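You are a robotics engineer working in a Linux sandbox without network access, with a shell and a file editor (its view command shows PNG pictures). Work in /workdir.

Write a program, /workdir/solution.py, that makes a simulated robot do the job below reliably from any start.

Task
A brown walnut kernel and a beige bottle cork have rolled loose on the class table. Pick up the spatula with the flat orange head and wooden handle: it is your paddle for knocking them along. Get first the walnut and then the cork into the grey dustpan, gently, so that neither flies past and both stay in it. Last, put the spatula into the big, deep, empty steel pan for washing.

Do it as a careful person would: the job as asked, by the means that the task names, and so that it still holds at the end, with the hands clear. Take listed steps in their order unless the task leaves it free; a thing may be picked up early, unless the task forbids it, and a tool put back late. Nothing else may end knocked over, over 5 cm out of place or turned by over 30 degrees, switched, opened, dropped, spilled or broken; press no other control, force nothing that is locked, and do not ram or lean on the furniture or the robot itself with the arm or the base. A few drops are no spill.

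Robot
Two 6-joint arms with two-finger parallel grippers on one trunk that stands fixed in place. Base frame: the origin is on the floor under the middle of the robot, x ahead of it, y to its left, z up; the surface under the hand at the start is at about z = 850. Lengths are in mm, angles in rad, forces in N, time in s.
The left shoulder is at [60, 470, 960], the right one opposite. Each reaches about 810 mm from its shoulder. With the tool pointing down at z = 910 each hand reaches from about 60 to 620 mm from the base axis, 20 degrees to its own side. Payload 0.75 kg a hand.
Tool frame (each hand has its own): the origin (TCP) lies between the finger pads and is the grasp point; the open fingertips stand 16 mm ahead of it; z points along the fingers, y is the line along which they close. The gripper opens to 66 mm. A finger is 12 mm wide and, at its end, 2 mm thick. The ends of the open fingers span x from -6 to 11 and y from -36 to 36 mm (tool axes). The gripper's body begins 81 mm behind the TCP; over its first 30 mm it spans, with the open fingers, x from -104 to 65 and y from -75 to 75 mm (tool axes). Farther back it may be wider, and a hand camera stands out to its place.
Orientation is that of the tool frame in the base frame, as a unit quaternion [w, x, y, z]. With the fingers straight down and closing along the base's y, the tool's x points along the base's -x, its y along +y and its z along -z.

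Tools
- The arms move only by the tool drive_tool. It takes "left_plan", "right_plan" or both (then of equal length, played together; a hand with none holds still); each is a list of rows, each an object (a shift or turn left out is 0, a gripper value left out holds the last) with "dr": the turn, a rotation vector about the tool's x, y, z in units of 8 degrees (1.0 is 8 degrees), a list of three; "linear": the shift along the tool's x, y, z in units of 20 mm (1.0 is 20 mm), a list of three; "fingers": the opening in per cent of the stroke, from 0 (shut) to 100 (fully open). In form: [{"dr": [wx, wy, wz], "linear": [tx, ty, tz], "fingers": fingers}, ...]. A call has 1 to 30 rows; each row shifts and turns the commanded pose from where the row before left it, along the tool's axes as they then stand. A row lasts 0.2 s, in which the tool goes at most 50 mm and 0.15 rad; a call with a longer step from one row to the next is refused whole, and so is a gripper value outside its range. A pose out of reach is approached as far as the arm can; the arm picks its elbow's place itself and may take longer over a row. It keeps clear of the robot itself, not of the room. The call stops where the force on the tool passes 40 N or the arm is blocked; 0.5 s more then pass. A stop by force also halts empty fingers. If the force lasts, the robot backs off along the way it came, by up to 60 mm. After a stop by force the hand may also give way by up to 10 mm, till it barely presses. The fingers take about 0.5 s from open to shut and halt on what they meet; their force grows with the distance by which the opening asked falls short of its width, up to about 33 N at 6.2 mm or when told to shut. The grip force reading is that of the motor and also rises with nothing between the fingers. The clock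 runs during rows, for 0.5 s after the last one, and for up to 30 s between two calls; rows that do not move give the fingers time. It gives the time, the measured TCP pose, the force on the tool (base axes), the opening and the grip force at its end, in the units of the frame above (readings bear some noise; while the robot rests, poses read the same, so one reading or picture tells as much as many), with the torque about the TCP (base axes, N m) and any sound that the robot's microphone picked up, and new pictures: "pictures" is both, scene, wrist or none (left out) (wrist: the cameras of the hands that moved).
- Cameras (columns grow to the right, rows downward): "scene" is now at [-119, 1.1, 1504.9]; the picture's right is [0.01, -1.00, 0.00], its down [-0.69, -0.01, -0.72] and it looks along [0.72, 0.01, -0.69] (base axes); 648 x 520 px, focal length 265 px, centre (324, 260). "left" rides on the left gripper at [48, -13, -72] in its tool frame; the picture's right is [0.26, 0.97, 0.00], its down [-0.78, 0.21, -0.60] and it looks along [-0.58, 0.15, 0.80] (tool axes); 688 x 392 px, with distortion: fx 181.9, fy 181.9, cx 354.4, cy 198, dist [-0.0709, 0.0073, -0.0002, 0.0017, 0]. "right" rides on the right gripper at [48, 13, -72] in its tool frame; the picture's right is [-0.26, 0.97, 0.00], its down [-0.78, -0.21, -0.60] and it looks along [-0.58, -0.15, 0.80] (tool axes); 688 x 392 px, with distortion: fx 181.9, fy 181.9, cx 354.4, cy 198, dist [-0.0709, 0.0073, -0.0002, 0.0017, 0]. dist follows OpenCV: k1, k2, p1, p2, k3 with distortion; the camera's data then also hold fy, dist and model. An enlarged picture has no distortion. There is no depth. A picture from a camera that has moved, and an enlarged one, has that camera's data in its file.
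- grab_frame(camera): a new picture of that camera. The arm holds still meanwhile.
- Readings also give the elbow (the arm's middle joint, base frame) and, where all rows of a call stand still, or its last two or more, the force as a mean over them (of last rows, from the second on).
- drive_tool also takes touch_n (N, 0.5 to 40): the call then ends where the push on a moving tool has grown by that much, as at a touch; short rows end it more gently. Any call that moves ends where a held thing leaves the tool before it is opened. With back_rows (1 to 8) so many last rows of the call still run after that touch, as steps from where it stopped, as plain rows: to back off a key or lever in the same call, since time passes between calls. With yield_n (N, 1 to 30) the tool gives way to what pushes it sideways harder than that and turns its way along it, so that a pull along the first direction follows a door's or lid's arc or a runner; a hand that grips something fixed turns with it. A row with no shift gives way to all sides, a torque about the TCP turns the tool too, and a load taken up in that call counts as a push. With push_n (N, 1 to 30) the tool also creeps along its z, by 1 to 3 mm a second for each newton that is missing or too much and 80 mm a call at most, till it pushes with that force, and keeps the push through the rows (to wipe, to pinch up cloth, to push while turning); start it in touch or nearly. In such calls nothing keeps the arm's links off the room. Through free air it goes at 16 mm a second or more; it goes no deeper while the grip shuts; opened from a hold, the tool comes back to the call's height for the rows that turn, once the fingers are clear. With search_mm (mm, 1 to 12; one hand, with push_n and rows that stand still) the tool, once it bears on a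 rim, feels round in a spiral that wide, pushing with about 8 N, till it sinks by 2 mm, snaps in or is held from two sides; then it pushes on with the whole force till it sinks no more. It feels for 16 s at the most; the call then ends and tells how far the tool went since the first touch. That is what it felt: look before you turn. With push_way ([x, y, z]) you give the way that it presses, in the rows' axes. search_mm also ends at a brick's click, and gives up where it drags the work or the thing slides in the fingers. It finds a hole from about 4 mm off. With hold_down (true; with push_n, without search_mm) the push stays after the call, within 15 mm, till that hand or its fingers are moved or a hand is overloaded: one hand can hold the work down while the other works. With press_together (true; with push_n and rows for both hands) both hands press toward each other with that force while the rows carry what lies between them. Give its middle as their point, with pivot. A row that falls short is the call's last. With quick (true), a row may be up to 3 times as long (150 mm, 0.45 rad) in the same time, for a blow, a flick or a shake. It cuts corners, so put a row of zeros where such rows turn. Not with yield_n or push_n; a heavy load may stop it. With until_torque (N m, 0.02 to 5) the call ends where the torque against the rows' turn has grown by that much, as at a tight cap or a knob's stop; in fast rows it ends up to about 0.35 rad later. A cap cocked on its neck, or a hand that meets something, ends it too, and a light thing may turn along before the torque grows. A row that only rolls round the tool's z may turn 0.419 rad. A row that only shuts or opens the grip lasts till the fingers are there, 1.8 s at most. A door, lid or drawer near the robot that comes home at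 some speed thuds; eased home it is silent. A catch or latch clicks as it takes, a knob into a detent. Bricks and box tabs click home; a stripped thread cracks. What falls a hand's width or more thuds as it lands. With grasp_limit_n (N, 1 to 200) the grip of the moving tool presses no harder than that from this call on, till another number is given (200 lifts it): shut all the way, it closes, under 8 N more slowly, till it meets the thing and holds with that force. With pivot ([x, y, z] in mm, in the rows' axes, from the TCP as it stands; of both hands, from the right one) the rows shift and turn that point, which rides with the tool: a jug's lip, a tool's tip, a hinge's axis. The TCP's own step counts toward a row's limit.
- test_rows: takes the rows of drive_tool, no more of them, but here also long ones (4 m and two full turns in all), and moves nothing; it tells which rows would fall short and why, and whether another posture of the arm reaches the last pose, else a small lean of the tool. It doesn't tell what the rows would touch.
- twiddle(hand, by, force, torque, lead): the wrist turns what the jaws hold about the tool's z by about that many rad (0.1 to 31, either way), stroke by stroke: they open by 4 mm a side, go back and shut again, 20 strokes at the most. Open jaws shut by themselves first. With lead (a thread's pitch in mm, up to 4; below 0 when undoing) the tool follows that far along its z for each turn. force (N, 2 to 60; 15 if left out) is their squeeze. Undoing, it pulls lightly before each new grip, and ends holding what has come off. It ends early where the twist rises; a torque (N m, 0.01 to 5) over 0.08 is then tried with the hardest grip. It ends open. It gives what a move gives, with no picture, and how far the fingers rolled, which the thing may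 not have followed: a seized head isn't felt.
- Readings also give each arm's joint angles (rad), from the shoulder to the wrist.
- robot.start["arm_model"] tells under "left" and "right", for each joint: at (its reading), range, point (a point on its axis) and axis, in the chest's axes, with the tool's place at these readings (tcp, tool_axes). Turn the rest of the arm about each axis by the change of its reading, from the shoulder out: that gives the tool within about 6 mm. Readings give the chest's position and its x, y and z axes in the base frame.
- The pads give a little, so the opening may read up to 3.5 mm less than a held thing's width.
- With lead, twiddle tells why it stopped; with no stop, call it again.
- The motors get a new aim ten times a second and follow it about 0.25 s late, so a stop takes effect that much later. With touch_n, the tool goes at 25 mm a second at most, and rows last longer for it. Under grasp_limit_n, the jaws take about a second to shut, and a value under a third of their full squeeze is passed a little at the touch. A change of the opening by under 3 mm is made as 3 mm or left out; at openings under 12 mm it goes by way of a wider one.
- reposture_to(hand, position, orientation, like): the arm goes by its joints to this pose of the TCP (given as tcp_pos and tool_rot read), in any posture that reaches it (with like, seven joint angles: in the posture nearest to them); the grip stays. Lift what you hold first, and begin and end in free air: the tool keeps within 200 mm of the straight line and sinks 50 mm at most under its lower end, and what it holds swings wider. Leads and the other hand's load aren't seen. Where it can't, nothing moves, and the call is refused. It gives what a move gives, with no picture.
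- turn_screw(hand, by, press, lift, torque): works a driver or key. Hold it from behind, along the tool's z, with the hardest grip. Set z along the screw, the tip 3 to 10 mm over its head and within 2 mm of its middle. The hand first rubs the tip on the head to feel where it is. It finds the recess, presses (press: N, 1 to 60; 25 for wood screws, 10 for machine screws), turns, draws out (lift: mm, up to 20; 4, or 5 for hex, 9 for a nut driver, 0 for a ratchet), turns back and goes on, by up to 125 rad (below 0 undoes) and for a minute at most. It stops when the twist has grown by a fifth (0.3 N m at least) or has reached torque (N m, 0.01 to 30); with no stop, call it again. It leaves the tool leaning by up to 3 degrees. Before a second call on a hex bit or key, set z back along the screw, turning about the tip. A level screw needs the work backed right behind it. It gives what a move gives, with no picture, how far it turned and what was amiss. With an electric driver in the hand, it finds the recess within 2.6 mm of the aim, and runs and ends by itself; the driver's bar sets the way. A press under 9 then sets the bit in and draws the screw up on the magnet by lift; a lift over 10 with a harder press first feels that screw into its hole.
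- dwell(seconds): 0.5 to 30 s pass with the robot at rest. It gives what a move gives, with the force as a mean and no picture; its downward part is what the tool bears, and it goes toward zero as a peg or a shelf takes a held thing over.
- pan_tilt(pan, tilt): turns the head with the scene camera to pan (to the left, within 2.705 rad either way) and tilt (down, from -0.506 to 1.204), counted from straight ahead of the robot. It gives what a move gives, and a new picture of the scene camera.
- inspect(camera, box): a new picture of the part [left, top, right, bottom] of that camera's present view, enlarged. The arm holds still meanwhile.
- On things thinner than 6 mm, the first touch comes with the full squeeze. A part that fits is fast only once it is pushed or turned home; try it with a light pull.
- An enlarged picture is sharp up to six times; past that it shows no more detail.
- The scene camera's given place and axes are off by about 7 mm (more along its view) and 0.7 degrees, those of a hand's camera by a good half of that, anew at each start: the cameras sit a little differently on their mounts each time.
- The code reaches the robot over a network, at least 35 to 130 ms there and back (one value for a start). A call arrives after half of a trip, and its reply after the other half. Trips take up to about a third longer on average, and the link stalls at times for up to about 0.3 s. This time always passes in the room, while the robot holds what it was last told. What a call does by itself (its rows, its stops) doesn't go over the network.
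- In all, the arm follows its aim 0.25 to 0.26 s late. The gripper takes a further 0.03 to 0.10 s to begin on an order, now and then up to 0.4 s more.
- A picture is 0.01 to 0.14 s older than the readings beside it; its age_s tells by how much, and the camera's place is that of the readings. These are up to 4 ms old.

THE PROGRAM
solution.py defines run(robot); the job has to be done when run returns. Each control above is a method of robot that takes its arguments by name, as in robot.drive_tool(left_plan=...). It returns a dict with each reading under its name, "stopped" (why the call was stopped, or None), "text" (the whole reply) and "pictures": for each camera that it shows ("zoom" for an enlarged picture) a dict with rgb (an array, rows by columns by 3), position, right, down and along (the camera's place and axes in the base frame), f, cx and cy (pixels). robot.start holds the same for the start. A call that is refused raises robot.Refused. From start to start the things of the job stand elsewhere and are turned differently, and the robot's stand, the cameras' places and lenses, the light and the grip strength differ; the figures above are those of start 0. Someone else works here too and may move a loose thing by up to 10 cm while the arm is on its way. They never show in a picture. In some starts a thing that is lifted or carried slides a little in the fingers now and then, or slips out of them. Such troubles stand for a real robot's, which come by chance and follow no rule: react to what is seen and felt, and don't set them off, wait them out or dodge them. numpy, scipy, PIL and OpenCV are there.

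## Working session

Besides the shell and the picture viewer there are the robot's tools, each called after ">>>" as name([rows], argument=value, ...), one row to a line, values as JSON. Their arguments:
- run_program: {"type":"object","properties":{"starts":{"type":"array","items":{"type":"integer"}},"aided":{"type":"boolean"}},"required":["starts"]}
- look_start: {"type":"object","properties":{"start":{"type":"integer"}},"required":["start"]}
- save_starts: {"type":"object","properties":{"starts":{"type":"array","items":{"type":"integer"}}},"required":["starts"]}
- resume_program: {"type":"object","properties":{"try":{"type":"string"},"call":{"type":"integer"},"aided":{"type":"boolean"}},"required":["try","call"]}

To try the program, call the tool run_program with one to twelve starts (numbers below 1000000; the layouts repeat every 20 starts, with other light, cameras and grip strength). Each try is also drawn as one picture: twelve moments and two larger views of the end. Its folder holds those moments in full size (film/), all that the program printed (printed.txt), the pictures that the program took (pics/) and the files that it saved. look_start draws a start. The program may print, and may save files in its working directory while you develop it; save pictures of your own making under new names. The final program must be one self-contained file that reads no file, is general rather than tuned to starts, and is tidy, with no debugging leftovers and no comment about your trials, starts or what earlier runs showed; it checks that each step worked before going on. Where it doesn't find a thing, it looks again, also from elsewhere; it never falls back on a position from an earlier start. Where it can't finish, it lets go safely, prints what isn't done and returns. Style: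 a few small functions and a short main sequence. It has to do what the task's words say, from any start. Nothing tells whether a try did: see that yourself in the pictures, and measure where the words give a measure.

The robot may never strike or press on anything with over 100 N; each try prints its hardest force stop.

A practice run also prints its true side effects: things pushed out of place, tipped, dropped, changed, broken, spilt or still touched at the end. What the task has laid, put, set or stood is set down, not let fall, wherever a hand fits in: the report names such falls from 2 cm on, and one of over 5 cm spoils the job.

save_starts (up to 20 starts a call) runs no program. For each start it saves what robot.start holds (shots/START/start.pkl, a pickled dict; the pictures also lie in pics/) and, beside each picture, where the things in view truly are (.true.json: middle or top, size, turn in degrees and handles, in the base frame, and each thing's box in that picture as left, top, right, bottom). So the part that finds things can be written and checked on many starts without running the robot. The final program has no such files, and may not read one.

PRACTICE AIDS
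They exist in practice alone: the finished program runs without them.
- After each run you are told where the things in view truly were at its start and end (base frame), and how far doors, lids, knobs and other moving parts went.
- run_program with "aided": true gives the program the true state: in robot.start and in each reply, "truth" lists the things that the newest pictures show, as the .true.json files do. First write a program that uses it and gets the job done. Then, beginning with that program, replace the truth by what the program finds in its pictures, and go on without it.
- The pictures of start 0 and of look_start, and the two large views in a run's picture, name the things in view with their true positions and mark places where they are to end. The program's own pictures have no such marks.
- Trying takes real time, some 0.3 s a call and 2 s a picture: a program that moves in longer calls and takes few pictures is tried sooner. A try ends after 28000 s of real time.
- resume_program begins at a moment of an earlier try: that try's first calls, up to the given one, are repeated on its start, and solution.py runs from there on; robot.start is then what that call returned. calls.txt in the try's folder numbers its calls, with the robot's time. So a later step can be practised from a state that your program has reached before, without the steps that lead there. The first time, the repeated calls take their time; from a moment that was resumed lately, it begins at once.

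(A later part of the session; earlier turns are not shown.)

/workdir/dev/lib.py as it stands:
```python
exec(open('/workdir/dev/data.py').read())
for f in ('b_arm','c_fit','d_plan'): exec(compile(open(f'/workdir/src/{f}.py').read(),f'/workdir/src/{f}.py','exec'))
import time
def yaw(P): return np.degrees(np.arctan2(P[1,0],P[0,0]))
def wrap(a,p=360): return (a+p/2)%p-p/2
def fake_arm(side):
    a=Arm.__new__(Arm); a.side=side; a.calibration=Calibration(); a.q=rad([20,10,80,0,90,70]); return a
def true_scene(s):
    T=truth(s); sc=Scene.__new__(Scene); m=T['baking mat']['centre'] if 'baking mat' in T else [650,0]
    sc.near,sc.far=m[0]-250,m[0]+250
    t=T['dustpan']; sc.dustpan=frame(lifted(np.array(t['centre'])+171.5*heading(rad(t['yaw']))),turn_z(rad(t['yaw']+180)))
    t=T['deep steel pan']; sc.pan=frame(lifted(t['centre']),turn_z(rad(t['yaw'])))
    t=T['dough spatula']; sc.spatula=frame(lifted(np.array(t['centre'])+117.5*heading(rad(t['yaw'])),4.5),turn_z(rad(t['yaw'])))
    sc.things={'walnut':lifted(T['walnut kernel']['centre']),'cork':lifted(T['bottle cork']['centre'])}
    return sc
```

```bash
cd /workdir && cat src/a_geom.py
```

```text
"""Sweep the walnut and then the cork into the dustpan with the spatula, then lay the spatula into the steel pan.

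The robot looks, does one thing toward the first goal that isn't reached yet, and looks again.
Poses are 4 x 4 matrices in the base frame; lengths are in mm.
"""
from copy import copy
from itertools import cycle, product

import cv2
import numpy as np
from numpy.linalg import inv, norm
from scipy import ndimage
from scipy.optimize import least_squares, minimize
from scipy.spatial.transform import Rotation

rad = np.radians
UP = np.array([0.0, 0.0, 1.0])
TABLE = 851.0                                   # top of the mat
RADIUS, HEIGHT = {"walnut": 14, "cork": 15}, {"walnut": 16, "cork": 29}

# The arms: shoulders, link lengths, joint ranges, and how far a joint lags when it runs up or down.
SIDE = {"left": -1, "right": 1}
SHOULDER = {"left": np.array([60.0, 470, 960]), "right": np.array([60.0, -470, 960])}
UPPER_ARM, FOREARM, HAND, CRANK = 305.9, 300.0, 199.8, 0.1974
Q_LOW, Q_HIGH = rad([-100, -95, 25, -168, 12, -168]), rad([120, 66, 170, 168, 121, 168])
LAG_UP, LAG_DOWN = rad([-0.15, -0.6, -0.45, -0.3, -0.1, -0.2]), rad([0.15, 1.7, 0.55, 0.4, 0.55, 0.2])


class Trouble(Exception):
    """A step of the job could not be done."""


# ---------------------------------------------------------------- geometry

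def ramp(value, low, high):
    return np.clip((value - low) / (high - low), 0, 1)


def turn(vector):
    return Rotation.from_rotvec(vector).as_matrix()


def turn_y(angle):
    return turn(np.multiply.outer(angle, [0, 1.0, 0]))


def turn_z(angle):
    return turn(np.multiply.outer(angle, UP))


def heading(angle):
    return np.stack([np.cos(angle), np.sin(angle), np.zeros_like(angle, float)], -1)


def frame(place, axes=np.eye(3)):
    """A pose as a 4 x 4 matrix, or many."""
    pose = np.zeros(np.broadcast_shapes(np.shape(place)[:-1], axes.shape[:-2]) + (4, 4))
    pose[..., :3, :3], pose[..., :3, 3], pose[..., 3, 3] = axes, place, 1
    return pose


def put(pose, points):
    """Points given in a pose's frame, in the outer frame."""
    place = pose[:3, 3] if pose.ndim == 2 else pose[..., None, :3, 3]
    return points @ np.swapaxes(pose[..., :3, :3], -1, -2) + place


def raised(pose, height):
    return frame(height * UP) @ pose


def pitched(x, angle):
    """A turn about the line along y through this point of the x axis; what lies beyond the point sinks."""
    return frame([x, 0, 0], turn_y(angle)) @ frame([-x, 0, 0])


def apart(a, b, middle):
    """How far two poses of a thing differ, a degree counting as 2 mm."""
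    return max(norm(put(a, middle) - put(b, middle)), 2 * np.degrees(np.arccos(np.clip(a[:3, 0] @ b[:3, 0], -1, 1))))


def between(start, goal, count):
    """Evenly spaced poses from after the start to the goal."""
    s, spin = np.arange(1, count + 1)[:, None] / count, Rotation.from_matrix(start[:3, :3].T @ goal[:3, :3]).as_rotvec()
    return frame(start[:3, 3] + s * (goal - start)[:3, 3], start[:3, :3] @ turn(s * spin))


def lifted(xy, height=0.0):
    """The points at this height over the table."""
    xy = np.asarray(xy, float)[..., :2]
    return np.concatenate([xy, np.full_like(xy[..., :1], TABLE + height)], -1)


def forward(side, q):
    """TCP and tool axes for one or many sets of six joint angles."""
    s, q = SIDE[side], q.T
    swing = turn_z(s * q[0])
    fore = swing @ turn_y(q[1] + q[2])
    axes = fore @ turn_z(s * q[3]) @ turn_y(q[4]) @ turn_z(s * q[5])
    elbow = SHOULDER[side] + UPPER_ARM * (swing @ turn_y(q[1] + CRANK))[..., 2]
    return elbow + FOREARM * fore[..., 2] + HAND * axes[..., 2], axes


def inverse(side, tcp, axes):
    """Joint angles (elbow up, wrist unflipped) for one or many poses; NaN beyond reach."""
    s = SIDE[side]
    w = tcp - HAND * axes[..., 2] - SHOULDER[side]
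    d = norm(w, axis=-1)
    swing, lean = np.arctan2(w[..., 1], w[..., 0]), np.arccos(w[..., 2] / d)
    with np.errstate(invalid="ignore"):
        upper = lean - np.arccos((UPPER_ARM ** 2 + d * d - FOREARM ** 2) / (2 * UPPER_ARM * d)) - CRANK
        fore = lean + np.arccos((FOREARM ** 2 + d * d - UPPER_ARM ** 2) / (2 * FOREARM * d))
    fz = heading(swing) * np.sin(fore)[..., None] + UP * np.cos(fore)[..., None]
    fy = heading(swing + np.pi / 2)
    mx, my, mz = ((v[..., None] * axes).sum(-2) for v in (np.cross(fy, fz), fy, fz))
    return np.stack([s * swing, upper, fore - upper, s * np.arctan2(my[..., 2], mx[..., 2]),
                     np.arccos(np.clip(mz[..., 2], -1, 1)), s * np.arctan2(mz[..., 1], -mz[..., 0])], -1)


def joint_room(q):
    """Distance to the nearest end of a joint's range; negative where the pose can't be taken."""
    return np.nan_to_num(np.minimum(q - Q_LOW, Q_HIGH - q), nan=-1).min(-1)


# ---------------------------------------------------------------- cameras

class View:
    """A picture with its camera's place, axes (right, down, along) and lens."""

    def __init__(self, rgb, place, axes, f, centre, dist=None):
        self.rgb, self.place, self.axes, self.f, self.centre, self.dist = rgb, place, axes, f, centre, dist

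    @classmethod
    def of(cls, picture):
        axes = Rotation.from_matrix(np.column_stack([picture[k] for k in ("right", "down", "along")])).as_matrix()
        return cls(picture["rgb"], np.array(picture["position"], float), axes, picture["f"],
                   np.array([picture["cx"], picture["cy"]]) - 0.5, picture.get("dist"))

    def placed(self, place, axes):
        return View(self.rgb, place, axes, self.f, self.centre, self.dist)

    def pixels(self, points):
        d = (points - self.place) @ self.axes
        depth = np.where(d[..., 2] > 0.35 * norm(d, axis=-1), d[..., 2], np.nan)
        x, y = d[..., 0] / depth, d[..., 1] / depth
        if self.dist is not None:
            k1, k2, p1, p2, k3 = self.dist
            r2 = x * x + y * y
            g = 1 + r2 * (k1 + r2 * (k2 + r2 * k3))
            x, y = x * g + 2 * p1 * x * y + p2 * (r2 + 2 * x * x), y * g + p1 * (r2 + 2 * y * y) + 2 * p2 * x * y
        return np.nan_to_num(np.stack([x, y], -1) * self.f + self.centre, nan=-1e4)

    def rays(self, columns, rows):
        """The ray of each pixel of an undistorted picture of this size."""
        xy = (np.stack(np.meshgrid(np.arange(columns), np.arange(rows)), -1) - self.centre) / self.f
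        return np.concatenate([xy, np.ones_like(xy[..., :1])], -1) @ self.axes.T

    def sample(self, points, image=None):
        """The image's values at these points in space; zero outside the picture."""
        image = self.rgb if image is None else image
        uv = self.pixels(points).astype(np.float32)
        flat = uv.reshape(-1, uv.shape[-2], 2)
        values = cv2.remap(image, flat[..., 0], flat[..., 1], cv2.INTER_LINEAR)
        return values.reshape(uv.shape[:-1] + image.shape[2:])


def meet(origin, rays, height=0.0):
    return origin + rays * ((TABLE + height - origin[2]) / rays[..., 2:])


def table_grid(xs, ys, height=0.0):
    return lifted(np.stack(np.meshgrid(xs, ys, indexing="ij"), -1), height)


def orange(rgb):
    r, g, b = np.moveaxis(rgb.astype(np.float32), -1, 0)
    return (g < 0.56 * r) & (b < 0.5 * r) & (r > 80)


def blur(image, sigma):
    return cv2.GaussianBlur(image.astype(np.float32), (0, 0), sigma)


def mat_print(rgb):
    """The white print on the mat in a top view, and where the mat shows."""
    box = np.ones((7, 7), np.uint8)
    mat = cv2.erode(cv2.morphologyEx(orange(rgb).astype(np.uint8), cv2.MORPH_CLOSE, box), box)
    white = np.log(rgb[..., 1:].sum(-1, dtype=np.float32) + 8) * mat
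    fine, coarse = (blur(white, s) / (blur(mat, s) + 1e-3) for s in (1, 4))
    return (fine - coarse) * mat, mat


def match_print(seen, known, grid, reach, half):
    """Patches of the print in one top view, where they lie in the other, and how sharply."""
    (a, a_mat), (b, b_mat) = seen, known
    edge, found = half + reach, []
    for i in range(edge, a.shape[0] - edge, half):
        for j in range(edge, a.shape[1] - edge, half):
            patch = np.s_[i - half:i + half, j - half:j + half]
            if a_mat[patch].mean() < 0.5 or b_mat[patch].mean() < 0.4:
                continue
            s = cv2.matchTemplate(b[i - edge:i + edge, j - edge:j + edge], a[patch], cv2.TM_CCORR_NORMED)
            m, n = np.unravel_index(s.argmax(), s.shape)
            if s[m, n] < 0.35 or min(m, n) == 0 or max(m, n) == 2 * reach:
                continue
            p = s[m - 1:m + 2, n - 1:n + 2].astype(float)
            cross = (p[0, 2] + p[2, 0] - p[0, 0] - p[2, 2]) / 4
            bend = np.array([[2 * p[1, 1] - p[0, 1] - p[2, 1], cross], [cross, 2 * p[1, 1] - p[1, 0] - p[1, 2]]])
            sharp, ways = np.linalg.eigh(bend)
            if sharp[0] > 1e-4:
                fraction = np.linalg.solve(bend, [p[2, 1] - p[0, 1], p[1, 2] - p[1, 0]]) / 2
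                shift = np.clip(fraction, -1, 1) + [m - reach, n - reach]
                found.append((grid[i, j], grid[i, j] + [*shift, 0], (ways * np.sqrt(sharp / sharp[1])).T * s[m, n]))
    return [np.array(column) for column in zip(*found)]


class Calibration:
    """What the readings don't tell: the errors of the head camera, the joints and the hand cameras.

    They are estimated, picture by picture, from the print on the mat as head and hands see it.
    For each arm: joint offsets, the play in the present posture, the camera's mount, the shoulder's place.
    """
    ARM_SPREAD = np.r_[rad([1.2, 1.2, 1.2, 2.5, 2.5, 2.5]), rad([0.15, 0.12, 0.15, 0.4, 0.3, 0.3]),
                       rad([0.35] * 3), [3.0] * 3, [2.0] * 3]
    GRID = table_grid(np.arange(190.0, 910), np.arange(-500.0, 620))

    def __init__(self):
        spread = np.r_[rad([0.6] * 3), [6.0] * 3, self.ARM_SPREAD, self.ARM_SPREAD]
        self.x, self.cov, self.known = np.zeros(len(spread)), np.diag(spread ** 2), set()

    @staticmethod
    def start(side):
        return 6 if side == "left" else 27

    def head(self, view, x=None):
        x = self.x if x is None else x
        return view.placed(view.place + x[3:6], turn(x[:3]) @ view.axes)

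    def arm(self, side, x=None):
        """Joint offsets, camera turn, camera shift and shoulder shift."""
        a = (self.x if x is None else x)[self.start(side):]
        return a[:6] + a[6:12], a[12:15], a[15:18], a[18:21]

    def hand(self, side, q, mounted, x=None):
        """The true view of a hand camera that is given in the tool frame."""
        offsets, tilt, shift, base = self.arm(side, x)
        tcp, axes = forward(side, q + offsets)
        return mounted.placed(tcp + base + axes @ (mounted.place + shift), axes @ turn(tilt) @ mounted.axes)

    def update(self, side, q, mounted, overview):
        """Learn from one hand picture. Gives the number of patches that agree, or 0 if the print wasn't recognised."""
        play = self.start(side) + np.arange(6, 12)
        mean, cov = self.x.copy(), self.cov.copy()
        mean[play], cov[play], cov[:, play] = 0, 0, 0
        cov[play, play] = self.ARM_SPREAD[6:12] ** 2
        root, z = np.linalg.cholesky(cov), np.zeros(len(mean))
        wide = [] if side in self.known else [(50, 45, (12, 5, 2))]
        for reach, half, scales in wide + [(14, 30, (3, 1)), (4, 25, (0.6,))]:
            x = mean + root @ z
            head, hand = self.head(overview, x), self.hand(side, q, mounted, x)
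            found = match_print(mat_print(hand.sample(self.GRID)), mat_print(head.sample(self.GRID)), self.GRID, reach, half)
            if not found or len(found[0]) < 12:
                return 0
            rays = (found[0] - hand.place) @ hand.axes, (found[1] - head.place) @ head.axes

            def misfit(z):
                views = self.hand(side, q, mounted, mean + root @ z), self.head(overview, mean + root @ z)
                a, b = (meet(v.place, r @ v.axes.T)[:, :2] for v, r in zip(views, rays))
                return np.einsum("nij,nj->ni", found[2], a - b)

            def cost(z, scale):
                e = misfit(z)
                return np.r_[(e / np.sqrt(0.4 * scale ** 2 + 0.4 * (e ** 2).sum(1, keepdims=True))).ravel(), z]

            for scale in scales:
                fit = least_squares(cost, z, args=(scale,), max_nfev=12)
                z = fit.x
        good = norm(misfit(z), axis=1) < 0.6
        DEBUG('sight', side, good.sum(), len(good), round(z @ z, 1))
        if good.sum() < 25 or good.mean() < 0.55 or norm(z) > 5:
            return 0
        self.x, self.cov = mean + root @ z, root @ inv(fit.jac.T @ fit.jac) @ root.T
        return good.sum()

    def learn(self, side, pictures, overview):
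        """Get to know an arm. The print's rings also fit when turned, so first guesses are tried till all pictures agree."""
        x, cov, trials = self.x, self.cov, []
        for roll, first in product(rad([0, 4, -4]), range(len(pictures))):
            self.x = x + roll * (np.arange(len(x)) == self.start(side) + 5)
            counts = [self.update(side, q, mounted, overview) for q, mounted in pictures[first:] + pictures[:first]]
            if np.count_nonzero(counts) > 1:
                trials.append((sum(counts), self.x, self.cov))
            self.x, self.cov = x, cov
            if all(counts):
                break
        if not trials:
            raise Trouble(f"the {side} hand's camera didn't recognise the mat")
        _, self.x, self.cov = max(trials, key=lambda trial: trial[0])
        self.known.add(side)
```

```bash
cd /workdir && cat src/c_fit.py
```

```text
# ---------------------------------------------------------------- shapes

def bar(start, end, width, thickness, height=0.0, bevel=1.5):
    """Corners of a bevelled box along x."""
    signs = np.array(list(product((-1, 1), repeat=3)))
    half = np.array([end - start, width, thickness]) / 2
    return np.vstack([signs * (half - bevel * (1 - keep)) for keep in np.eye(3)]) + [(start + end) / 2, 0, height]


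def dashes(*paths, count=12):
    """Short pieces (pairs of points) of these polylines."""
    points = [np.linspace(a, b, count + 1) for path in paths for a, b in zip(path[:-1], path[1:])]
    return np.concatenate([np.stack([p[:-1], p[1:]], 1) for p in points])


# The spatula's frame: origin at the middle of the head's front edge, x from handle to head, z off its flat.
HANDLE, BLADE = bar(-235, -76, 15, 9), bar(-80, 0, 52, 8)
BLADE_EDGES = dashes([(-80, 8, 3), (-80, 26, 3), (0, 26, 3), (0, -26, 3), (-80, -26, 3), (-80, -8, 3)])
# The dustpan's frame: origin on the table under the middle of the lip's edge, x inward. The pan's: under its middle.
DUSTPAN_EDGES = dashes([(0, -120, 0), (0, 120, 0)], [(45, -120, 5), (45, 120, 5)],
                       [(14, -120, 7), (162, -120, 49), (212, -120, 49), (212, 120, 49), (162, 120, 49), (14, 120, 7)])
PAN_EDGES = dashes(*([(x, y, 100), (-x, y, 100), (-x, -y, 100), (x, -y, 100), (x, y, 100)]
                     for x, y in ((129.5, 97), (124.5, 92))))
PAD = np.array([6.0, 0, 12])                    # where the fingers pinch, in the tool frame
DUSTPAN, PAN = np.vstack([*DUSTPAN_EDGES, bar(0, 212, 240, 4, 2)]), bar(-132, 132, 200, 100, 50)

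# How the loose things look: the area on the table (plain, and more for each unit of the view's slant), and the mean and
# spread of the size, tan, richness, lightness, mottling and bare surroundings.
AREA = {"walnut": np.array([330, 100]), "cork": np.array([400, 500])}
LOOKS = {"walnut": np.array([[0, 0.145, 0.64, 0.65, 0.12, 0], [0.26, 0.033, 0.08, 0.09, 0.05, 0.17]]),
         "cork": np.array([[0, 0.09, 0.43, 0.75, 0.2, 0], [0.26, 0.018, 0.06, 0.09, 0.05, 0.17]])}
TOUCHING = dict(LOOKS, cork=np.array([[0.45, 0.11, 0.45, 0.68, 0.24, 0], [0.18, 0.022, 0.08, 0.09, 0.06, 0.17]]))


# ---------------------------------------------------------------- finding things in pictures

def climb(score, start, steps, finest=0.03):
    """The parameters near the start that score best."""
    x, steps = np.array(start, float), np.array(steps, float)
    for size in (1.0, 0.3):
        simplex = np.vstack([np.zeros(len(x)), size * np.eye(len(x))])
        x = x + steps * minimize(lambda z: -score(x + steps * z), simplex[0], method="Nelder-Mead",
                                 options={"initial_simplex": simplex, "xatol": finest, "fatol": np.inf}).x
    return x


def nudge(score, pose, size=3.0):
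    """The best pose near this one, shifted and turned on the table."""
    def moved(x):
        return pose @ frame([x[0], x[1], 0], turn_z(x[2]))
    return moved(climb(lambda x: score(moved(x)), np.zeros(3), size * np.array([1, 1, 0.007])))


class Sight:
    """A view with what its pixels look like, each from 0 to 1, taking the mat's colour as the measure."""

    def __init__(self, view):
        self.view = view
        rgb, mat = blur(view.rgb, 0.7), orange(view.rgb)
        lit = (rgb[..., 0] > 0.35 * np.median(rgb[mat, 0])) & (rgb.max(-1) < 245)
        greys = rgb[lit & (np.ptp(rgb, axis=-1) < 0.3 * rgb.max(-1))]
        r, g, b = np.moveaxis(rgb / np.median(np.vstack([greys / greys[:, :1], np.ones((300, 3), np.float32)]), 0), -1, 0)
        hue, rich, light = np.arctan2(1.732 * (g - b), 2 * r - g - b), (r - b) / (r + 5), r / np.median(r[mat])
        yellower = g - b - np.median((g - b)[mat] / (r - b)[mat]) * (r - b)       # 0 for the mat, greys and their blends
        tan = yellower / (r + 0.15 * np.median(r[mat]))
        hue, saturation = np.degrees(hue - np.median(hue[mat])), rich / np.median(rich[mat])
        self.colours, self.dark = np.dstack([tan, rich, light]), ramp(light, 0.5, 0.33)
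        self.brown = ramp(hue, 7, 13) * ramp(hue, 48, 38) * ramp(saturation, 0.27, 0.42) * ramp(light, 0.13, 0.22)
        self.beige = ramp(tan - 0.1 * rich ** 2, 0.015, 0.035) * ramp(light, 0.1, 0.2)
        self.grey = ramp(saturation, 0.45, 0.25) * (r > 0)
        self.mat = ramp(hue, 6, 3) * ramp(saturation, 0.5, 0.7) * ramp(light, 0.55, 0.7)
        self.head = ramp(hue, 1.5, 3.5) * ramp(hue, 11, 8) * ramp(saturation, 0.8, 0.9)
        self.sums = np.pad(np.cumsum(2 * self.brown - 1 + 0.9 * self.dark * (1 - self.brown), 1), ((0, 0), (1, 0)))
        self.slopes = [np.dstack(np.gradient(blur(np.log(view.rgb + 15.0), s) * s, axis=(1, 0))) for s in (2.5, 1.3)]

    def hull(self, corners):
        """The outline of a convex solid in the picture."""
        pixels = self.view.pixels(corners).astype(np.float32)
        ahead = pixels[:, 0] > -5000
        return cv2.convexHull(pixels[ahead] if ahead.any() else pixels)[:, 0]

    def area(self, corners):
        return cv2.contourArea(self.hull(corners)) + 1

    def wood(self, corners):
        """Wooden pixels less other pixels within the outline."""
        hull = self.hull(corners)
        edges = np.roll(hull, -1, 0) - hull
        x, y = (hull + edges * ((np.arange(24) + 0.5) / 24)[:, None, None]).T
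        return ndimage.map_coordinates(self.sums, [y, x + 0.5], order=1, mode="nearest").mean(1) @ edges[:, 1]

    def edges(self, pieces, fine=True):
        """How much the picture changes across these pieces of line."""
        along = np.diff(self.view.pixels(pieces), axis=1)[:, 0]
        along /= norm(along, axis=1, keepdims=True) + 1e-9
        slope = self.view.sample(pieces.mean(1), self.slopes[fine])
        across = norm(slope[:, :3] * along[:, 1:] - slope[:, 3:] * along[:, :1], axis=1)
        return np.mean(across / (across + 0.2))

    def outline(self, pieces, pose):
        """The pose near this one at which the pieces lie on edges."""
        def rough(p):
            return self.edges(put(p, pieces), False)
        shifts = product(*np.outer([3, 4, 0.015], np.arange(-3, 4)))
        pose = max((pose @ frame([x, y, 0], turn_z(angle)) for x, y, angle in shifts), key=rough)
        return nudge(lambda p: self.edges(put(p, pieces)), nudge(rough, pose), 1.5)

    def outside(self, corners, margin):
        """A picture that is 1 but for the outline of a convex solid."""
        mask, hull = np.ones(self.brown.shape, np.float32), self.hull(corners).astype(np.int32)
        return cv2.polylines(cv2.fillConvexPoly(mask, hull, 0), [hull], True, 0, 2 * margin)

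    def search(self, height, span, boxes):
        """The flat pose at which the boxes (picture, from x, to x, width) sum up highest."""
        grid = table_grid(np.arange(-140.0, 1240, 3), self.view.place[1] + np.arange(-690.0, 690, 3))
        tops = [self.view.sample(grid + UP * height, box[0]) for box in boxes]
        tops.append(np.where((grid[..., 0] > span[0]) & (grid[..., 0] < span[1]), 0.0, -9.0))
        boxes, size, found = boxes + [(None, -2, 2, 3)], grid.shape[:2], []
        for degrees in range(0, 360, 4):
            spin = cv2.getRotationMatrix2D((230, 230), -degrees, 1)
            score = sum(np.roll(cv2.blur(cv2.warpAffine(top, spin, size), (round(width / 3), round((end - start) / 3))),
                                -round((start + end) / 6), 0) for top, (_, start, end, width) in zip(tops, boxes))
            i, j = np.unravel_index(score.argmax(), size)
            place = grid[230, 230] + turn_z(rad(degrees)) @ [3 * i - 690, 3 * j - 690, 0]
            found.append((score[i, j], frame(place, turn_z(rad(degrees)))))
        return max(found, key=lambda f: f[0])[1]


def mat_edges(sight):
    """The near and the far edge of the mat."""
    xs = np.arange(150.0, 950, 2)
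    rows = sight.view.sample(table_grid(xs, np.arange(-250.0, 400, 5)), sight.mat).mean(1) > 0.15
    runs = ndimage.label(ndimage.binary_closing(rows, iterations=4))[0]
    return xs[runs == np.bincount(runs, runs > 0).argmax()][[0, -1]]


def find_dustpan(sight, span):
    """By its black lip with the grey floor behind it."""
    pose = sight.search(5, span, [(sight.dark, 0, 45, 240), (-0.7 * sight.dark, -30, 125, 270),
                                  (sight.grey, 45, 200, 240), (-0.5 * sight.grey, 0, 200, 300)])
    pose = sight.outline(DUSTPAN_EDGES, pose)
    DEBUG('dustpan', sight.edges(put(pose, DUSTPAN_EDGES)))
    if sight.edges(put(pose, DUSTPAN_EDGES)) < 0.38:
        raise Trouble("the dustpan wasn't found")
    return pose


def find_pan(sight, span, dustpan):
    """By its rim around a grey opening."""
    grey = sight.grey * sight.outside(put(dustpan, DUSTPAN), 3)
    change = norm(sight.slopes[1], axis=-1)
    change = change / (change + 0.2)
    pose = sight.search(100, span, [(grey, -123, 123, 183), (-0.4 * grey, -150, 150, 237),
                                    (8 * change, -135, 135, 207), (-6.45 * change, -123, 123, 183)])
    pose = sight.outline(PAN_EDGES, pose)
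    DEBUG('pan', sight.edges(put(pose, PAN_EDGES)))
    if sight.edges(put(pose, PAN_EDGES)) < 0.28:
        raise Trouble("the steel pan wasn't found")
    return pose


def spatula_match(sight, pose):
    """A function that tells, up to about 1, how well a pose near this one matches the spatula in the picture."""
    def score(p):
        head = sight.view.sample(put(p, BLADE_EDGES[:, 0] * 0.7 - [12, 0, 0]), sight.head).mean()
        return 0.4 * sight.wood(put(p, HANDLE)) / size + 0.6 * sight.edges(put(p, BLADE_EDGES)) + 0.3 * head
    size = sight.area(put(pose, HANDLE))
    return score


def fit_spatula(sight, pose):
    """The match and the pose of the spatula lying flat near this pose."""
    score = spatula_match(sight, pose)
    pose = nudge(score, pose, 4)
    return score(pose), pose


def fit_propped(sights, pose):
    """The worse match and the pose of the spatula with one end resting on something, as two views show it."""
    scores = [spatula_match(sight, pose) for sight in sights]

    def propped(x):
        return pose @ frame([x[0], x[1], 0], turn_z(x[2])) @ pitched(0 if x[3] > 0 else -235, x[3])

    def score(x):
        return sum(match(propped(x)) for match in scores)

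    pose = propped(max((climb(score, [0, 0, 0, tilt], [6, 6, 0.04, 0.05]) for tilt in rad([-15, -6, 6, 15])), key=score))
    return min(match(pose) for match in scores), pose


def find_spatula(sight, span, mask):
    """By its straight wooden handle, with the head at one end of it; None if it doesn't lie in this part of the picture."""
    brown = sight.brown * mask
    middle = sight.search(4.5, span, [(brown, -78, 78, 15), (-brown, -96, 96, 57)])
    fits = [fit_spatula(sight, middle @ frame([155 * way, 0, 4.5], turn_z(np.pi * (way < 0)))) for way in (1, -1)]
    match, pose = max(fits, key=lambda fit: fit[0])
    return pose if match > 0.55 and span[0] < put(pose, HANDLE)[:, 0].mean() < span[1] else None


def confirm_spatula(sight, overview, pose):
    """The spatula's pose as a hand over it sees it. Where that differs from the overview, it is propped up or was moved."""
    _, seen = fit_spatula(sight, pose)
    difference = apart(seen, pose, HANDLE.mean(0))
    if difference > 6:
        match, propped = fit_propped([sight, Sight(overview)], seen)
        DEBUG('propped', match, np.degrees(propped[2, 0]))
        if match > 0.5 and abs(propped[2, 0]) > 0.04:
            seen, difference = propped, 0
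    middle = put(seen, np.outer(np.arange(-225, -85, 5), [1, 0, 0]))
    wood, mat = (sight.view.sample(middle, looks).mean() for looks in (sight.brown, sight.mat))
    DEBUG_VIEW('take', sight, [put(seen, HANDLE), put(seen, BLADE)], wood, mat, (inv(pose) @ seen)[:3, 3], difference)
    if wood < 0.3 + 2 * mat or difference > 14:
        raise Trouble("the spatula isn't where it was")
    return seen


def spatula_in_pan(sight, pan):
    """Whether a view from above shows the spatula lying on the pan's floor."""
    floor = 1 - sight.outside(put(pan, bar(-120, 120, 176, 4, 5)), 1)
    spatula = find_spatula(sight, pan[0, 3] + np.array([-90, 90]), floor)
    DEBUG('in pan', None if spatula is None else np.abs(put(inv(pan) @ spatula, SPATULA)).max(0))
    return spatula is not None and np.all(np.abs(put(inv(pan) @ spatula, SPATULA)) < [145, 112, 20])


def find_things(sight, near, far, dustpan, hidden):
    """Where the walnut and the cork lie; None for one that doesn't show.

    Bare steel mirrors brown things, so a patch counts less if neither mat nor dustpan lies around it.
    """
    nearest = min(near - 45, put(dustpan, DUSTPAN)[:, 0].min())
    grid, eye = table_grid(np.arange(nearest, far + 20), np.arange(-450.0, 600), 10), sight.view.place
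    beige = blur(sight.view.sample(grid, sight.beige * np.prod([sight.outside(solid, 6) for solid in hidden], 0)), 2.5)
    colours = sight.view.sample(grid, sight.colours)
    ground = sight.view.sample(grid, np.maximum(sight.mat, 1 - sight.outside(put(dustpan, DUSTPAN), 12)))
    ground = np.maximum(ground, 0.65 * (grid[..., 0] < near)) * (grid[..., 0] < far - 25)
    patches = ndimage.label(ndimage.binary_fill_holes(beige > 0.45))[0]
    cores = ndimage.minimum_filter(patches, 4)
    rings = ndimage.maximum_filter(patches, 19) * (ndimage.maximum_filter(patches, 7) == 0)
    things, least = {"walnut": None, "cork": None}, {"walnut": 4.0, "cork": 4.0}
    for number in np.flatnonzero(np.bincount(cores.ravel()) > 40)[1:]:
        patch, core = patches == number, colours[cores == number]
        ray = grid[patch].mean(0) - eye
        slant, bare = norm(ray[:2] / ray[2]), 1 - ground[rings == number].sum() / (np.sum(rings == number) + 1)
        sizes = {name: patch.sum() / (AREA[name] @ [1, slant]) for name in things}
        touching = sizes["cork"] > 1.4          # too big for the cork alone
        misfits = {name: norm(([np.log(sizes[name]), *core.mean(0), np.log(core[:, 2] + 0.05).std(), bare] - mean) / spread)
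                   for name, (mean, spread) in (TOUCHING if touching else LOOKS).items()}
        name = min(misfits, key=misfits.get)
        DEBUG('things', name, misfits[name], sizes[name], core.mean(0) * 100, np.log(core[:, 2] + 0.05).std(), bare, grid[patch].mean(0)[:2], slant) if misfits[name] < 5.5 else None
        if misfits[name] < least[name] and slant < 1.4:
            things[name], least[name] = lifted(meet(eye, ray, HEIGHT[name] / 2)), misfits[name]
            if name == "cork" and things["walnut"] is None and touching:
                richest = lifted(grid.reshape(-1, 3)[blur(patch * (colours[..., 0] * colours[..., 1] - 0.03), 6).argmax()])
                away = (richest - things["cork"]) / (norm(richest - things["cork"]) + 1)
                things = {"walnut": things["cork"] + 18 * away, "cork": things["cork"] - 9 * away}
    return things


def straightened(view):
    """The middle of a hand camera's view, without distortion."""
    straight = View(None, view.place, view.axes, 260, np.array([200.0, 330]))
    straight.rgb = view.sample(view.place + straight.rays(400, 480))
    return straight


def drooped(seat, angle):
    """The spatula's pose in the tool frame once its head has sunk by this angle about the finger pads."""
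    pad = put(inv(seat), PAD)
    return seat @ frame(pad, turn_y(angle)) @ frame(-pad)


def find_seat(sight, tool, seat):
    """How the spatula has slid from this seat in the fingers and how far it droops.

    A spatula that doesn't show hangs down behind the fingers.
    """
    sight, pad = copy(sight), put(inv(seat), PAD)
    sight.view = sight.view.placed(put(inv(tool), sight.view.place), tool[:3, :3].T @ sight.view.axes)
    beyond = np.arange(len(sight.sums)) - sight.view.pixels(PAD)[1]
    sight.sums = sight.sums * (1 + 4 * ramp(beyond, 20, 80)[:, None])      # the far end shows small, so it counts more

    def slid(x):
        return seat @ frame(pad, turn_z(x[4])) @ frame(x[1:4] - pad)

    def score(x):
        if np.any(np.abs(x - [0.25, 20, 0, 0, 0]) > [0.7, 26, 1.5, 4, 0.04]):
            return -1e9
        return sight.wood(put(drooped(slid(x), x[0]), HANDLE)) - np.sum((x / [1, 1, 0.3, 0.3, 0.005]) ** 2)

    starts = sorted(np.array(list(product(rad(np.arange(-16, 45, 2)), range(0, 36, 5), [0], [0], [0]))), key=score)[-3:]
    x = max((climb(score, x, [0.04, 3, 1, 1, 0.02]) for x in starts), key=score)
    shaft = put(drooped(slid(x), x[0]), np.outer(np.linspace(-135, -85, 20), [1, 0, 0]))
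    match = sight.view.sample(shaft, sight.brown).mean()
    DEBUG('seat fit', np.degrees(x[0]), x[1:4], np.degrees(x[4]), 'match', match)
    return (slid(x), x[0]) if match > 0.45 else (seat, rad(45))


class Scene:
    """Where everything stands in an overview. `held` is the spatula's pose if a hand has it."""

    def __init__(self, view, held):
        sight = Sight(view)
        self.near, self.far = mat_edges(sight)
        self.dustpan = find_dustpan(sight, (self.near - 60, self.far))
        self.pan = find_pan(sight, (self.near, self.far), self.dustpan)
        self.home, self.spatula, self.things = self.dustpan, None, {"walnut": None, "cork": None}
        self.add(sight, held)

    def add(self, sight, held):
        """Fill in the loose things that are still missing."""
        if held is None and self.spatula is None:
            self.spatula = find_spatula(sight, (self.near - 50, self.far - 60), sight.outside(put(self.pan, PAN), 1))
        spatula, handle = (self.spatula, HANDLE) if held is None else (held, bar(-250, -76, 24, 18))
        hidden = [put(self.pan, PAN)] + ([] if spatula is None else [put(spatula, handle), put(spatula, BLADE)])
        found = find_things(sight, self.near, self.far, self.dustpan, hidden)
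        self.things = {name: found[name] if place is None else place for name, place in self.things.items()}

    def depth(self, name):
        """How far behind the dustpan's edge this thing lies; 0 if it is outside."""
        x, y, _ = put(inv(self.dustpan), self.things[name])
        return x if 0 < x < 212 and abs(y) < 120 else 0

    def astray(self):
        """Whether the dustpan has got too near the table's edge, or far out of line with its proper place."""
        nearest, drift = put(self.dustpan, DUSTPAN)[:, 0].min(), inv(self.home) @ self.dustpan
        return nearest < self.near - 50 or abs(drift[1, 3]) > 70 or drift[0, 0] < np.cos(rad(25))

    def changed(self, sight, held):
        """Whether a later picture shows the mat where something stood."""
        mat = sight.mat * (1 if held is None else sight.outside(put(held, BLADE), 8))
        square = np.array(list(product(np.linspace(-1, 1, 15), np.linspace(-1, 1, 15), [0])))
        tops = [(put(self.dustpan, square * [95, 108, 0] + [106, 0, 5]), 0.06),
                (put(self.pan, square * [120, 86, 0] + 100 * UP), 0.06)]
        tops += [(place + 4 * square + HEIGHT[name] / 2 * UP, 0.7)
                 for name, place in self.things.items() if place is not None]
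        DEBUG('bared', [round(float(sight.view.sample(points, mat).mean()), 2) for points, limit in tops])
        return any(sight.view.sample(points, mat).mean() > limit for points, limit in tops)

    def obstacles(self):
        """Upright boxes (pose, from corner, to corner, rounding), by name."""
        base, d = frame(TABLE * UP), self.dustpan
        boxes = {name: [(frame(place), (0, 0, 0), (0, 0, HEIGHT[name] - RADIUS[name]), RADIUS[name])]
                 for name, place in self.things.items() if place is not None}
        boxes["walls"] = [(d, (x, y, 0), (212, y, top), 2) for y in (-120, 120) for x, top in ((0, 22), (70, 48))]
        boxes["walls"].append((d, (212, -120, 0), (212, 120, 48), 2))
        boxes["grip"] = [(d, (212, 0, 0), (330, 0, 52), 13)]
        boxes["pan"] = [(self.pan, (-130, -97, 0), (130, 97, 100), 0)]
        boxes["room"] = [(base, (self.far + 45, -2000, 0), (2000, 2000, 140), 0), (base, (0, -150, 0), (130, 150, 800), 0),
                         (base, (0, -600, 0), (110, 600, 200), 0)]
        boxes["tubs"] = [(base, (self.near + 190, y, 0), (2000, y + 1000, 70), 0) for y in (-1585, 610)]
        return boxes

    def clearance(self, points, *but):
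        """How far these points are from the nearest obstacle, but for the named ones."""
        least = np.inf
        for pose, low, high, rounding in sum((boxes for name, boxes in self.obstacles().items() if name not in but), []):
            local = put(inv(pose), points)
            least = np.minimum(least, norm(local - np.clip(local, low, high), axis=-1) - rounding)
        return least
```

```bash
cd /workdir && ls runs/026_start302 runs/026_start302/film | head -40; cat dev/t_slides.py; cat dev/dbg.py
```

```text
runs/026_start302:
calls.txt
debug.txt
film
film.png
log.pkl
pics
printed.txt
solution.py

runs/026_start302/film:
00_0s.png
01_12s.png
02_24s.png
03_29s.png
04_43s.png
05_56s.png
06_67s.png
07_81s.png
08_92s.png
09_101s.png
10_113s.png
11_119s.png
exec(open('/workdir/dev/lib.py').read())
for d in sorted(glob.glob('/workdir/runs/'+sys.argv[1]+'')):
    try: L=pickle.load(open(d+'/log.pkl','rb'))
    except Exception: continue
    txt=open(d+'/debug.txt').read(); ns=[int(m) for m in re.findall(r"#(\d+)\s+slid ",txt)]
    S=[k for t,k in L if t=='scene']
    for n in ns:
        a=[k for k in S if k['n']<n][-1]; b=[k for k in S if k['n']>n]
        if not b: continue
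        b=b[0]; m=(inv(a['s']['dustpan'])@b['s']['dustpan'])[:2,3]
        # shift of the print
        g=table_grid(np.arange(190.0,910),np.arange(-500.0,620)); c=Calibration(); c.x=b['x']
        f=match_print(mat_print(c.head(mk(a['v'])).sample(g)),mat_print(c.head(mk(b['v'])).sample(g)),g,40,40)
        sel=(f[0][:,1]>-200)&(f[0][:,1]<330); sh=norm((f[1]-f[0])[sel,:2],axis=1)
        print(d[14:],n,'move',m,'yaw',round(yaw(a['s']['dustpan'])),'near',a['s']['near'],b['s']['near'],'print shift 50/90%',np.percentile(sh,[50,90]))
import pickle as _pk, time as _time, traceback as _tb
np.set_printoptions(precision=1, suppress=True, linewidth=190)
_LOG=[]; _OUT=[]; _T0=_time.time(); _TRUTH={}; _ST={'clock':0,'n':0,'pics':0}
def DEBUG(*a):
    s='%4.0f %4.0f #%d '%(_time.time()-_T0,_ST['clock'],_ST['n'])+' '.join(str(round(float(x),2) if isinstance(x,(float,np.floating)) else x) for x in a)
    if globals().get('ECHO'): print(s[13:])
    else:
        with open('debug.txt','a') as f: f.write(s+'\n')
def KEEP(tag,**k): _LOG.append((tag,dict(k,T=dict(_TRUTH),n=_ST['n'])))
def DUMP():
    _pk.dump(_LOG,open('log.pkl','wb'))
def DEBUG_ERR(arm,last): pass
def _yaw(P): return round(float(np.degrees(np.arctan2(P[1,0],P[0,0]))))
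def _t(n): 
    t=_TRUTH.get(n); return '' if t is None else '(%d %d %d y%d t%d)'%(*t['centre'][:2],t['centre'][2]-851,t['yaw'],t['tilt'])
def DEBUG_SCENE(job):
    s=job.scene; KEEP('scene',v=vars(job.overview),x=job.calibration.x.copy(),s=dict(vars(s)),held=None if not job.holder else job.holder.pose()@job.seat)
    DEBUG('SCENE dp',put(s.dustpan,np.array([171.5,0,0]))[:2],_yaw(s.dustpan),_t('dustpan'),'pan',s.pan[:2,3],_yaw(s.pan),_t('deep steel pan'),'sp',None if s.spatula is None else (put(s.spatula,np.array([-117.5,0,0]))[:2],_yaw(s.spatula)),_t('dough spatula'))
    DEBUG('      ',*[x for n,m in (('walnut','walnut kernel'),('cork','bottle cork')) for x in (n,None if s.things[n] is None else '%s in dp %s'%(s.things[n][:2],put(inv(s.dustpan),s.things[n])[:2]),_t(m))])
def _seat(seat): 
    S=(PAD-seat[:3,3])@seat[:3,:3]; return 'angle %.1f pad %s'%(np.degrees(np.arctan2(-seat[0,0],seat[2,0])),S)
def DEBUG_SEAT(job):
    KEEP('seat',x=job.calibration.x.copy(),side=job.holder.side,q=job.holder.q,seat=job.seat,before=job.first_seat); DEBUG('seat',_seat(job.seat),'gap',job.holder.gap)
def DEBUG_VIEW(tag,sight,solids,*a):
    im=sight.view.rgb[...,::-1].copy()
    for s in solids: cv2.polylines(im,[sight.hull(s).round().astype(np.int32)],True,(0,255,0),1)
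    cv2.imwrite('dv_%03d_%s.png'%(_ST['n'],tag),im); KEEP('view_'+tag,v=vars(sight.view),solids=solids); DEBUG(tag,*a)
def DEBUG_TRUTH(job,tag,*a):
    if not _TRUTH: return
    if tag in('down','touched','flicked','release','sliding'):
        p=job.left.pose()[:3,3] if job.holder is not job.right else job.right.pose()[:3,3]
        job.left.robot.grab_frame(camera=(job.holder or job.left).side)
    out=[]
    if job.holder:
        W=job.holder.pose()@job.seat; t=_TRUTH['dough spatula']
        out=['tip',W[:2,3],'low %.1f true %.0f'%(put(W,bar(-235,0,52,8,0,0))[:,2].min()-TABLE,t['foot_top_z'][0]-TABLE),'cerr',put(W,np.array([-117.5,0,0]))-t['centre']]
    DEBUG('   ',tag,*a,*out,'W',_t('walnut kernel'),'C',_t('bottle cork'),'D',_t('dustpan'))
class _Spy:
    def __init__(s,r): s._r=r; s.start=r.start; s.Refused=r.Refused; s._see(r.start)
    def _see(s,r):
        for t in r.get('truth') or []: _TRUTH[t['name']]=t
        _ST['clock']=r.get('clock',_ST['clock'])
    def __getattr__(s,k):
        def f(**a):
            _ST['n']+=1; r=getattr(s._r,k)(**a); s._see(r)
            for l in r['text'].split('\n'):
                if 'sound' in l.lower() or 'heard' in l.lower(): DEBUG('SOUND',l[:150])
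            return r
        return f
```

View /workdir/runs/026_start302/film.png

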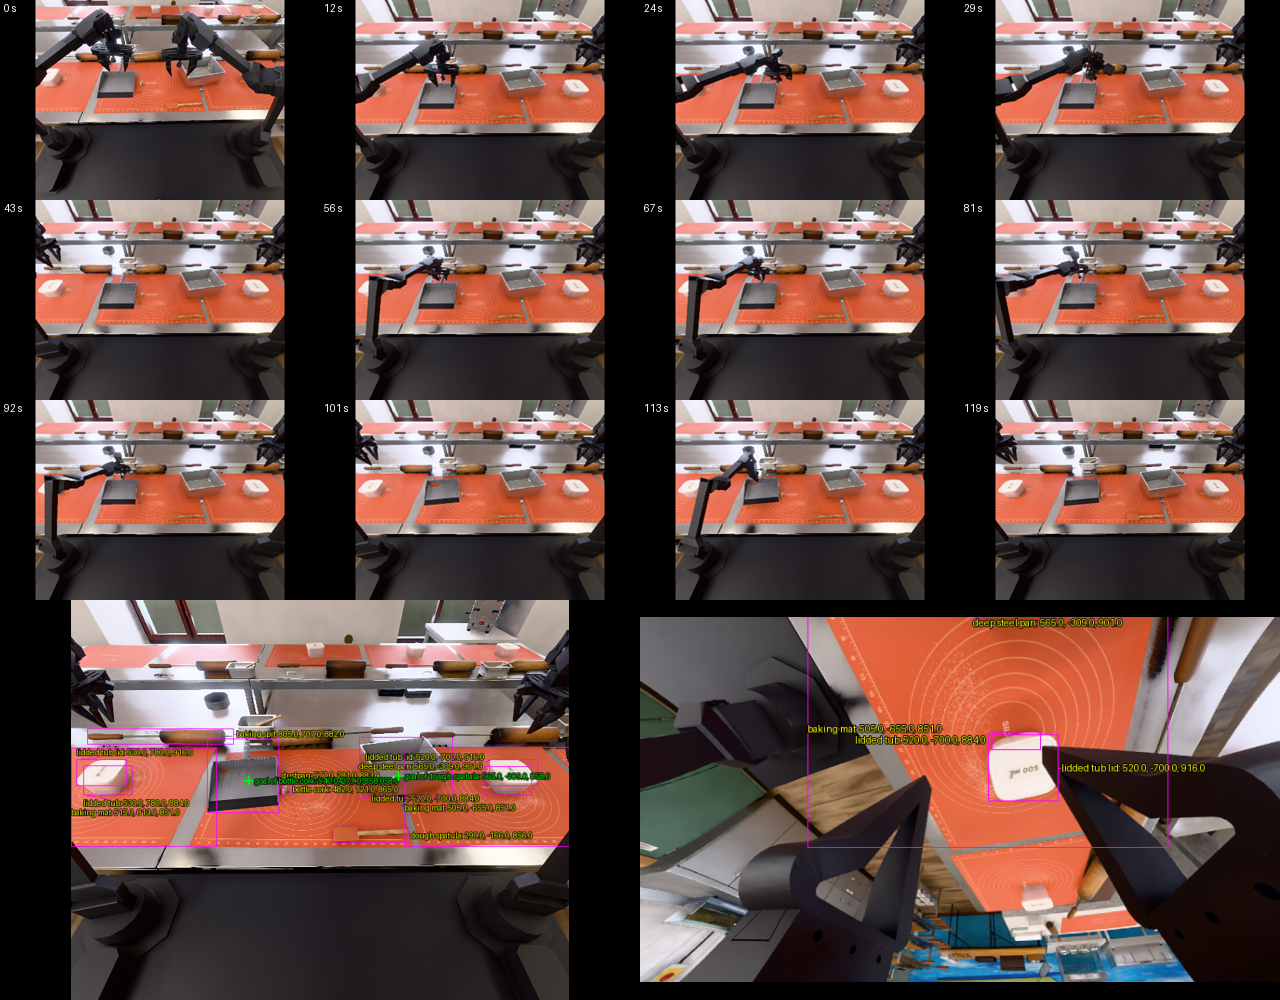

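```bash
cd /workdir && cut -c1-220 runs/026_start302/debug.txt | tail -40; echo; cut -c1-200 runs/026_start327/debug.txt | grep -v "pan 0\|sight\|travel" | head -40
```

```text
left_wrist_torque: [-0.12, -0.2, -0.12]
left_finger_gap: 0.0
left_grip_force: 17.1
left_joint angles: [0.347, 0.616, 0.0, 1.293, -0.463, 0.49, 0.716]
left_elbow: [269.2, 394.0, 1171.1]
right_tcp_pos: [465.5, -570.8, 1144.8]
right_tool_rot: [-0.009, 0.707, 0.707, -0.007]
right_contact_force: [5.9, -1.6, 5.8]
right_wrist_torque: [0.06, 0.28, 0.03]
right_finger_gap: 66.0
right_grip_force: 0.1
right_joint angles: [-0.243, 0.3, 0.0, 0.876, -0.002, 1.988, 1.326]
right_elbow: [201.1, -505.0, 1229.1]
left joints allow a turn about the tool's z of: [3.665, -2.269]
chest position: [-0.0, -0.1, 959.9]
chest axes: [[1.0, 0.0, 0.0], [0.0, 1.0, 0.0], [0.0, 0.0, 1.0]]
head pan, tilt: [-0.002, 0.85]
stopped in row 1 (left hand): the held thing left the tool; the commanded pose is now the measured one
 263   94 #57 EXP TROUBLE the left arm was stopped None
 274   96 #59 SOUND heard: thud
 274   96 #59 travel left [-14.  16.  50.   0. 114.  76.] 0.21
 289  101 #62 dustpan 0.66
 289  101 #62 pan 0.54
 290  101 #62 things cork 1.25 1.12 [ 7.7 39.2 78.9] 0.18 0.01 [476.9 131.6] 0.98
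 290  101 #62 SCENE dp [572.8 289.2] 8 (581 281 32 y-173 t0) pan [ 560.2 -301.9] -78 (565 -309 50 y-79 t0) sp (array([ 293.7, -157. ]), 93) (299 -166 5 y93 t0)
 290  101 #62        walnut None (1128 243 -847 y23 t18) cork [472.6 130.6] in dp [  51.2 -143.9] (482 121 14 y-91 t0)
 290  101 #62 EXP wall 0.92 [212.  40.  22.] [  0.   0. -10.]
 290  101 #62 travel left [ 13.  48.  38.   4.  91. 110.] 0.16
 302  106 #64 sight left 18 19 0.5
 305  106 #65 bared [0.04, 0.0, 0.0]
 317  111 #70 EXP grip gap 2.6 F 23.7 z 0.0 tilt 0 foot 0.0 hz 0.0
 326  113 #72 EXP up gap 2.7 F 24.3 z 13.0 tilt 1 foot 9.0 hz 16.0
 326  113 #72 EXP TROUBLE the left arm can't reach that far None
 333  115 #74 travel left [-14.  16.  50.   0. 114.  76.] 0.15
 344  119 #77 dustpan 0.66
 345  119 #77 pan 0.54
 345  119 #77 things cork 1.19 1.14 [ 7.8 39.5 78.9] 0.18 0.01 [477.  131.6] 0.98
 345  119 #77 SCENE dp [568.9 289.5] 7 (577 281 32 y-173 t0) pan [ 560.2 -301.9] -78 (565 -309 50 y-79 t0) sp (array([ 293.8, -157. ]), 93) (299 -166 5 y93 t0)
 345  119 #77        walnut None (1128 243 -847 y23 t18) cork [472.7 130.6] in dp [  55.9 -145.4] (482 121 14 y-91 t0)
 345  119 #77 END real 345

  19    6 #5 things walnut 0.66 0.88 [13.4 63.1 66.8] 0.11 0.0 [456.1 110.8] 0.93
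  19    6 #5 things cork 0.5 1.03 [ 8.3 44.3 73.5] 0.21 0.0 [618.4  77.4] 1.17
  19    6 #5 SCENE dp [461.7 293. ] -8 (453 289 32 y172 t0) pan [ 591.  -303.9] -56 (588 -302 50 y124 t0) sp (array([333.3, -91.1]), -53) (329 -95 5 y-53 t0)
  19    6 #5        walnut [457.9 111.2] in dp [ 194.7 -180.4] (453 108 5 y132 t19) cork [613.1  76.9] in dp [ 353.2 -191.4] (606 75 14 y85 t0)
 102   41 #16 things walnut 0.76 0.86 [13.2 62.8 66.6] 0.11 0.0 [445.8 108. ] 0.92
 102   41 #16 things cork 0.52 0.99 [ 8.4 44.6 72.9] 0.21 0.0 [606.1  75.3] 1.16
 102   41 #16 SCENE dp [450.9 285.8] -8 (453 289 32 y172 t0) pan [ 582.3 -300. ] -56 (588 -302 50 y124 t0) sp (array([326. , -92.2]), -52) (329 -95 5 y-53 t0)
 102   41 #16        walnut [447.6 108.3] in dp [ 193.4 -176.1] (453 108 5 y132 t19) cork [600.9  74.7] in dp [ 349.9 -187.6] (606 75 14 y85 t0)
 102   41 #16 EXP h255 1.0 [245.   0.  42.] [  0.   0. -10.]
 122   52 #19 bared [0.0, 0.0, 0.0, 0.0]
 142   62 #29 EXP grip gap 21.3 F 32.9 z 4.0 tilt 1 foot 0.0 hz 6.0
 150   64 #31 EXP up gap 21.3 F 32.3 z 9.0 tilt 3 foot -1.0 hz 15.0
 176   68 #34 EXP moved gap 21.3 F 33.1 z 14.0 tilt 4 foot 3.0 hz 23.0
 187   70 #36 EXP down gap 21.7 F 33.1 z 6.0 tilt 2 foot -1.0 hz 9.0
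 212   79 #41 things walnut 0.61 0.88 [13.4 63.8 66.1] 0.12 0.0 [443.  107.7] 0.91
 212   79 #41 things cork 0.6 1.0 [ 8.3 45.  72.6] 0.21 0.0 [608.5  76.1] 1.16
 212   79 #41 SCENE dp [455.4 285.8] -8 (454 283 37 y171 t2) pan [ 586.1 -302.6] 124 (588 -302 50 y124 t0) sp (array([326.4, -94.6]), -52) (328 -97 5 y-52 t0)
 212   79 #41        walnut [444.8 108. ] in dp [ 186.2 -177.5] (449 107 5 y133 t19) cork [603.3  75.5] in dp [ 347.7 -187.1] (606 75 14 y85 t0)
 212   79 #41 EXP h45 0.36 [255.    0.   44.3] [ 8.7  0.  -5. ]
 238   90 #45 bared [0.0, 0.0, 0.0, 0.0]
 255   96 #50 EXP grip gap 21.3 F 33.3 z 5.0 tilt 2 foot -1.0 hz 9.0
 264   97 #52 EXP up gap 21.3 F 32.4 z 16.0 tilt 5 foot 0.0 hz 28.0
 292  102 #55 EXP moved gap 21.3 F 33.1 z 18.0 tilt 6 foot 0.0 hz 30.0
 305  104 #57 EXP down gap 21.3 F 33.0 z 6.0 tilt 2 foot 0.0 hz 10.0
 331  115 #63 things walnut 0.7 0.87 [13.3 62.8 66.5] 0.13 0.0 [444.7 107.6] 0.91
 331  115 #63 things cork 0.55 1.01 [ 8.4 44.9 72.8] 0.21 0.0 [609.7  76. ] 1.16
 331  115 #63 SCENE dp [457.3 289.4] -8 (456 287 37 y171 t2) pan [ 587.9 -304.3] 124 (588 -302 50 y124 t0) sp (array([327.8, -95. ]), -52) (328 -96 5 y-52 t0)
 331  115 #63        walnut [446.5 107.9] in dp [ 186.1 -181.2] (450 107 5 y133 t19) cork [604.5  75.5] in dp [ 347.1 -191.4] (606 75 14 y85 t0)
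 331  115 #63 EXP wall 1.0 [212.  40.  22.] [  0.   0. -10.]
 343  120 #66 bared [0.0, 0.0, 0.0, 0.0]
 354  125 #71 EXP grip gap 2.4 F 33.5 z 5.0 tilt 2 foot 0.0 hz 8.0
 366  127 #73 EXP up gap 2.4 F 33.1 z 23.0 tilt 1 foot 19.0 hz 25.0
 389  132 #76 EXP moved gap 2.4 F 33.4 z 22.0 tilt 1 foot 17.0 hz 24.0
 398  134 #78 EXP down gap 2.4 F 33.2 z 7.0 tilt 2 foot 3.0 hz 7.0
 420  140 #83 things walnut 0.73 0.87 [13.3 63.1 66.6] 0.11 0.0 [443.3 107. ] 0.91
 420  140 #83 things cork 0.52 1.01 [ 8.4 44.5 73. ] 0.21 0.0 [609.7  76. ] 1.16
 420  140 #83 SCENE dp [461.1 288.5] -9 (457 284 37 y172 t2) pan [ 587.9 -304.4] 124 (588 -302 50 y124 t0) sp (array([327.8, -95. ]), -52) (328 -96 5 y-52 t0)
 420  140 #83        walnut [445.1 107.3] in dp [ 185.  -181.4] (448 106 5 y133 t19) cork [604.5  75.4] in dp [ 347.5 -187.1] (606 75 14 y85 t0)
 420  140 #83 END real 420
```

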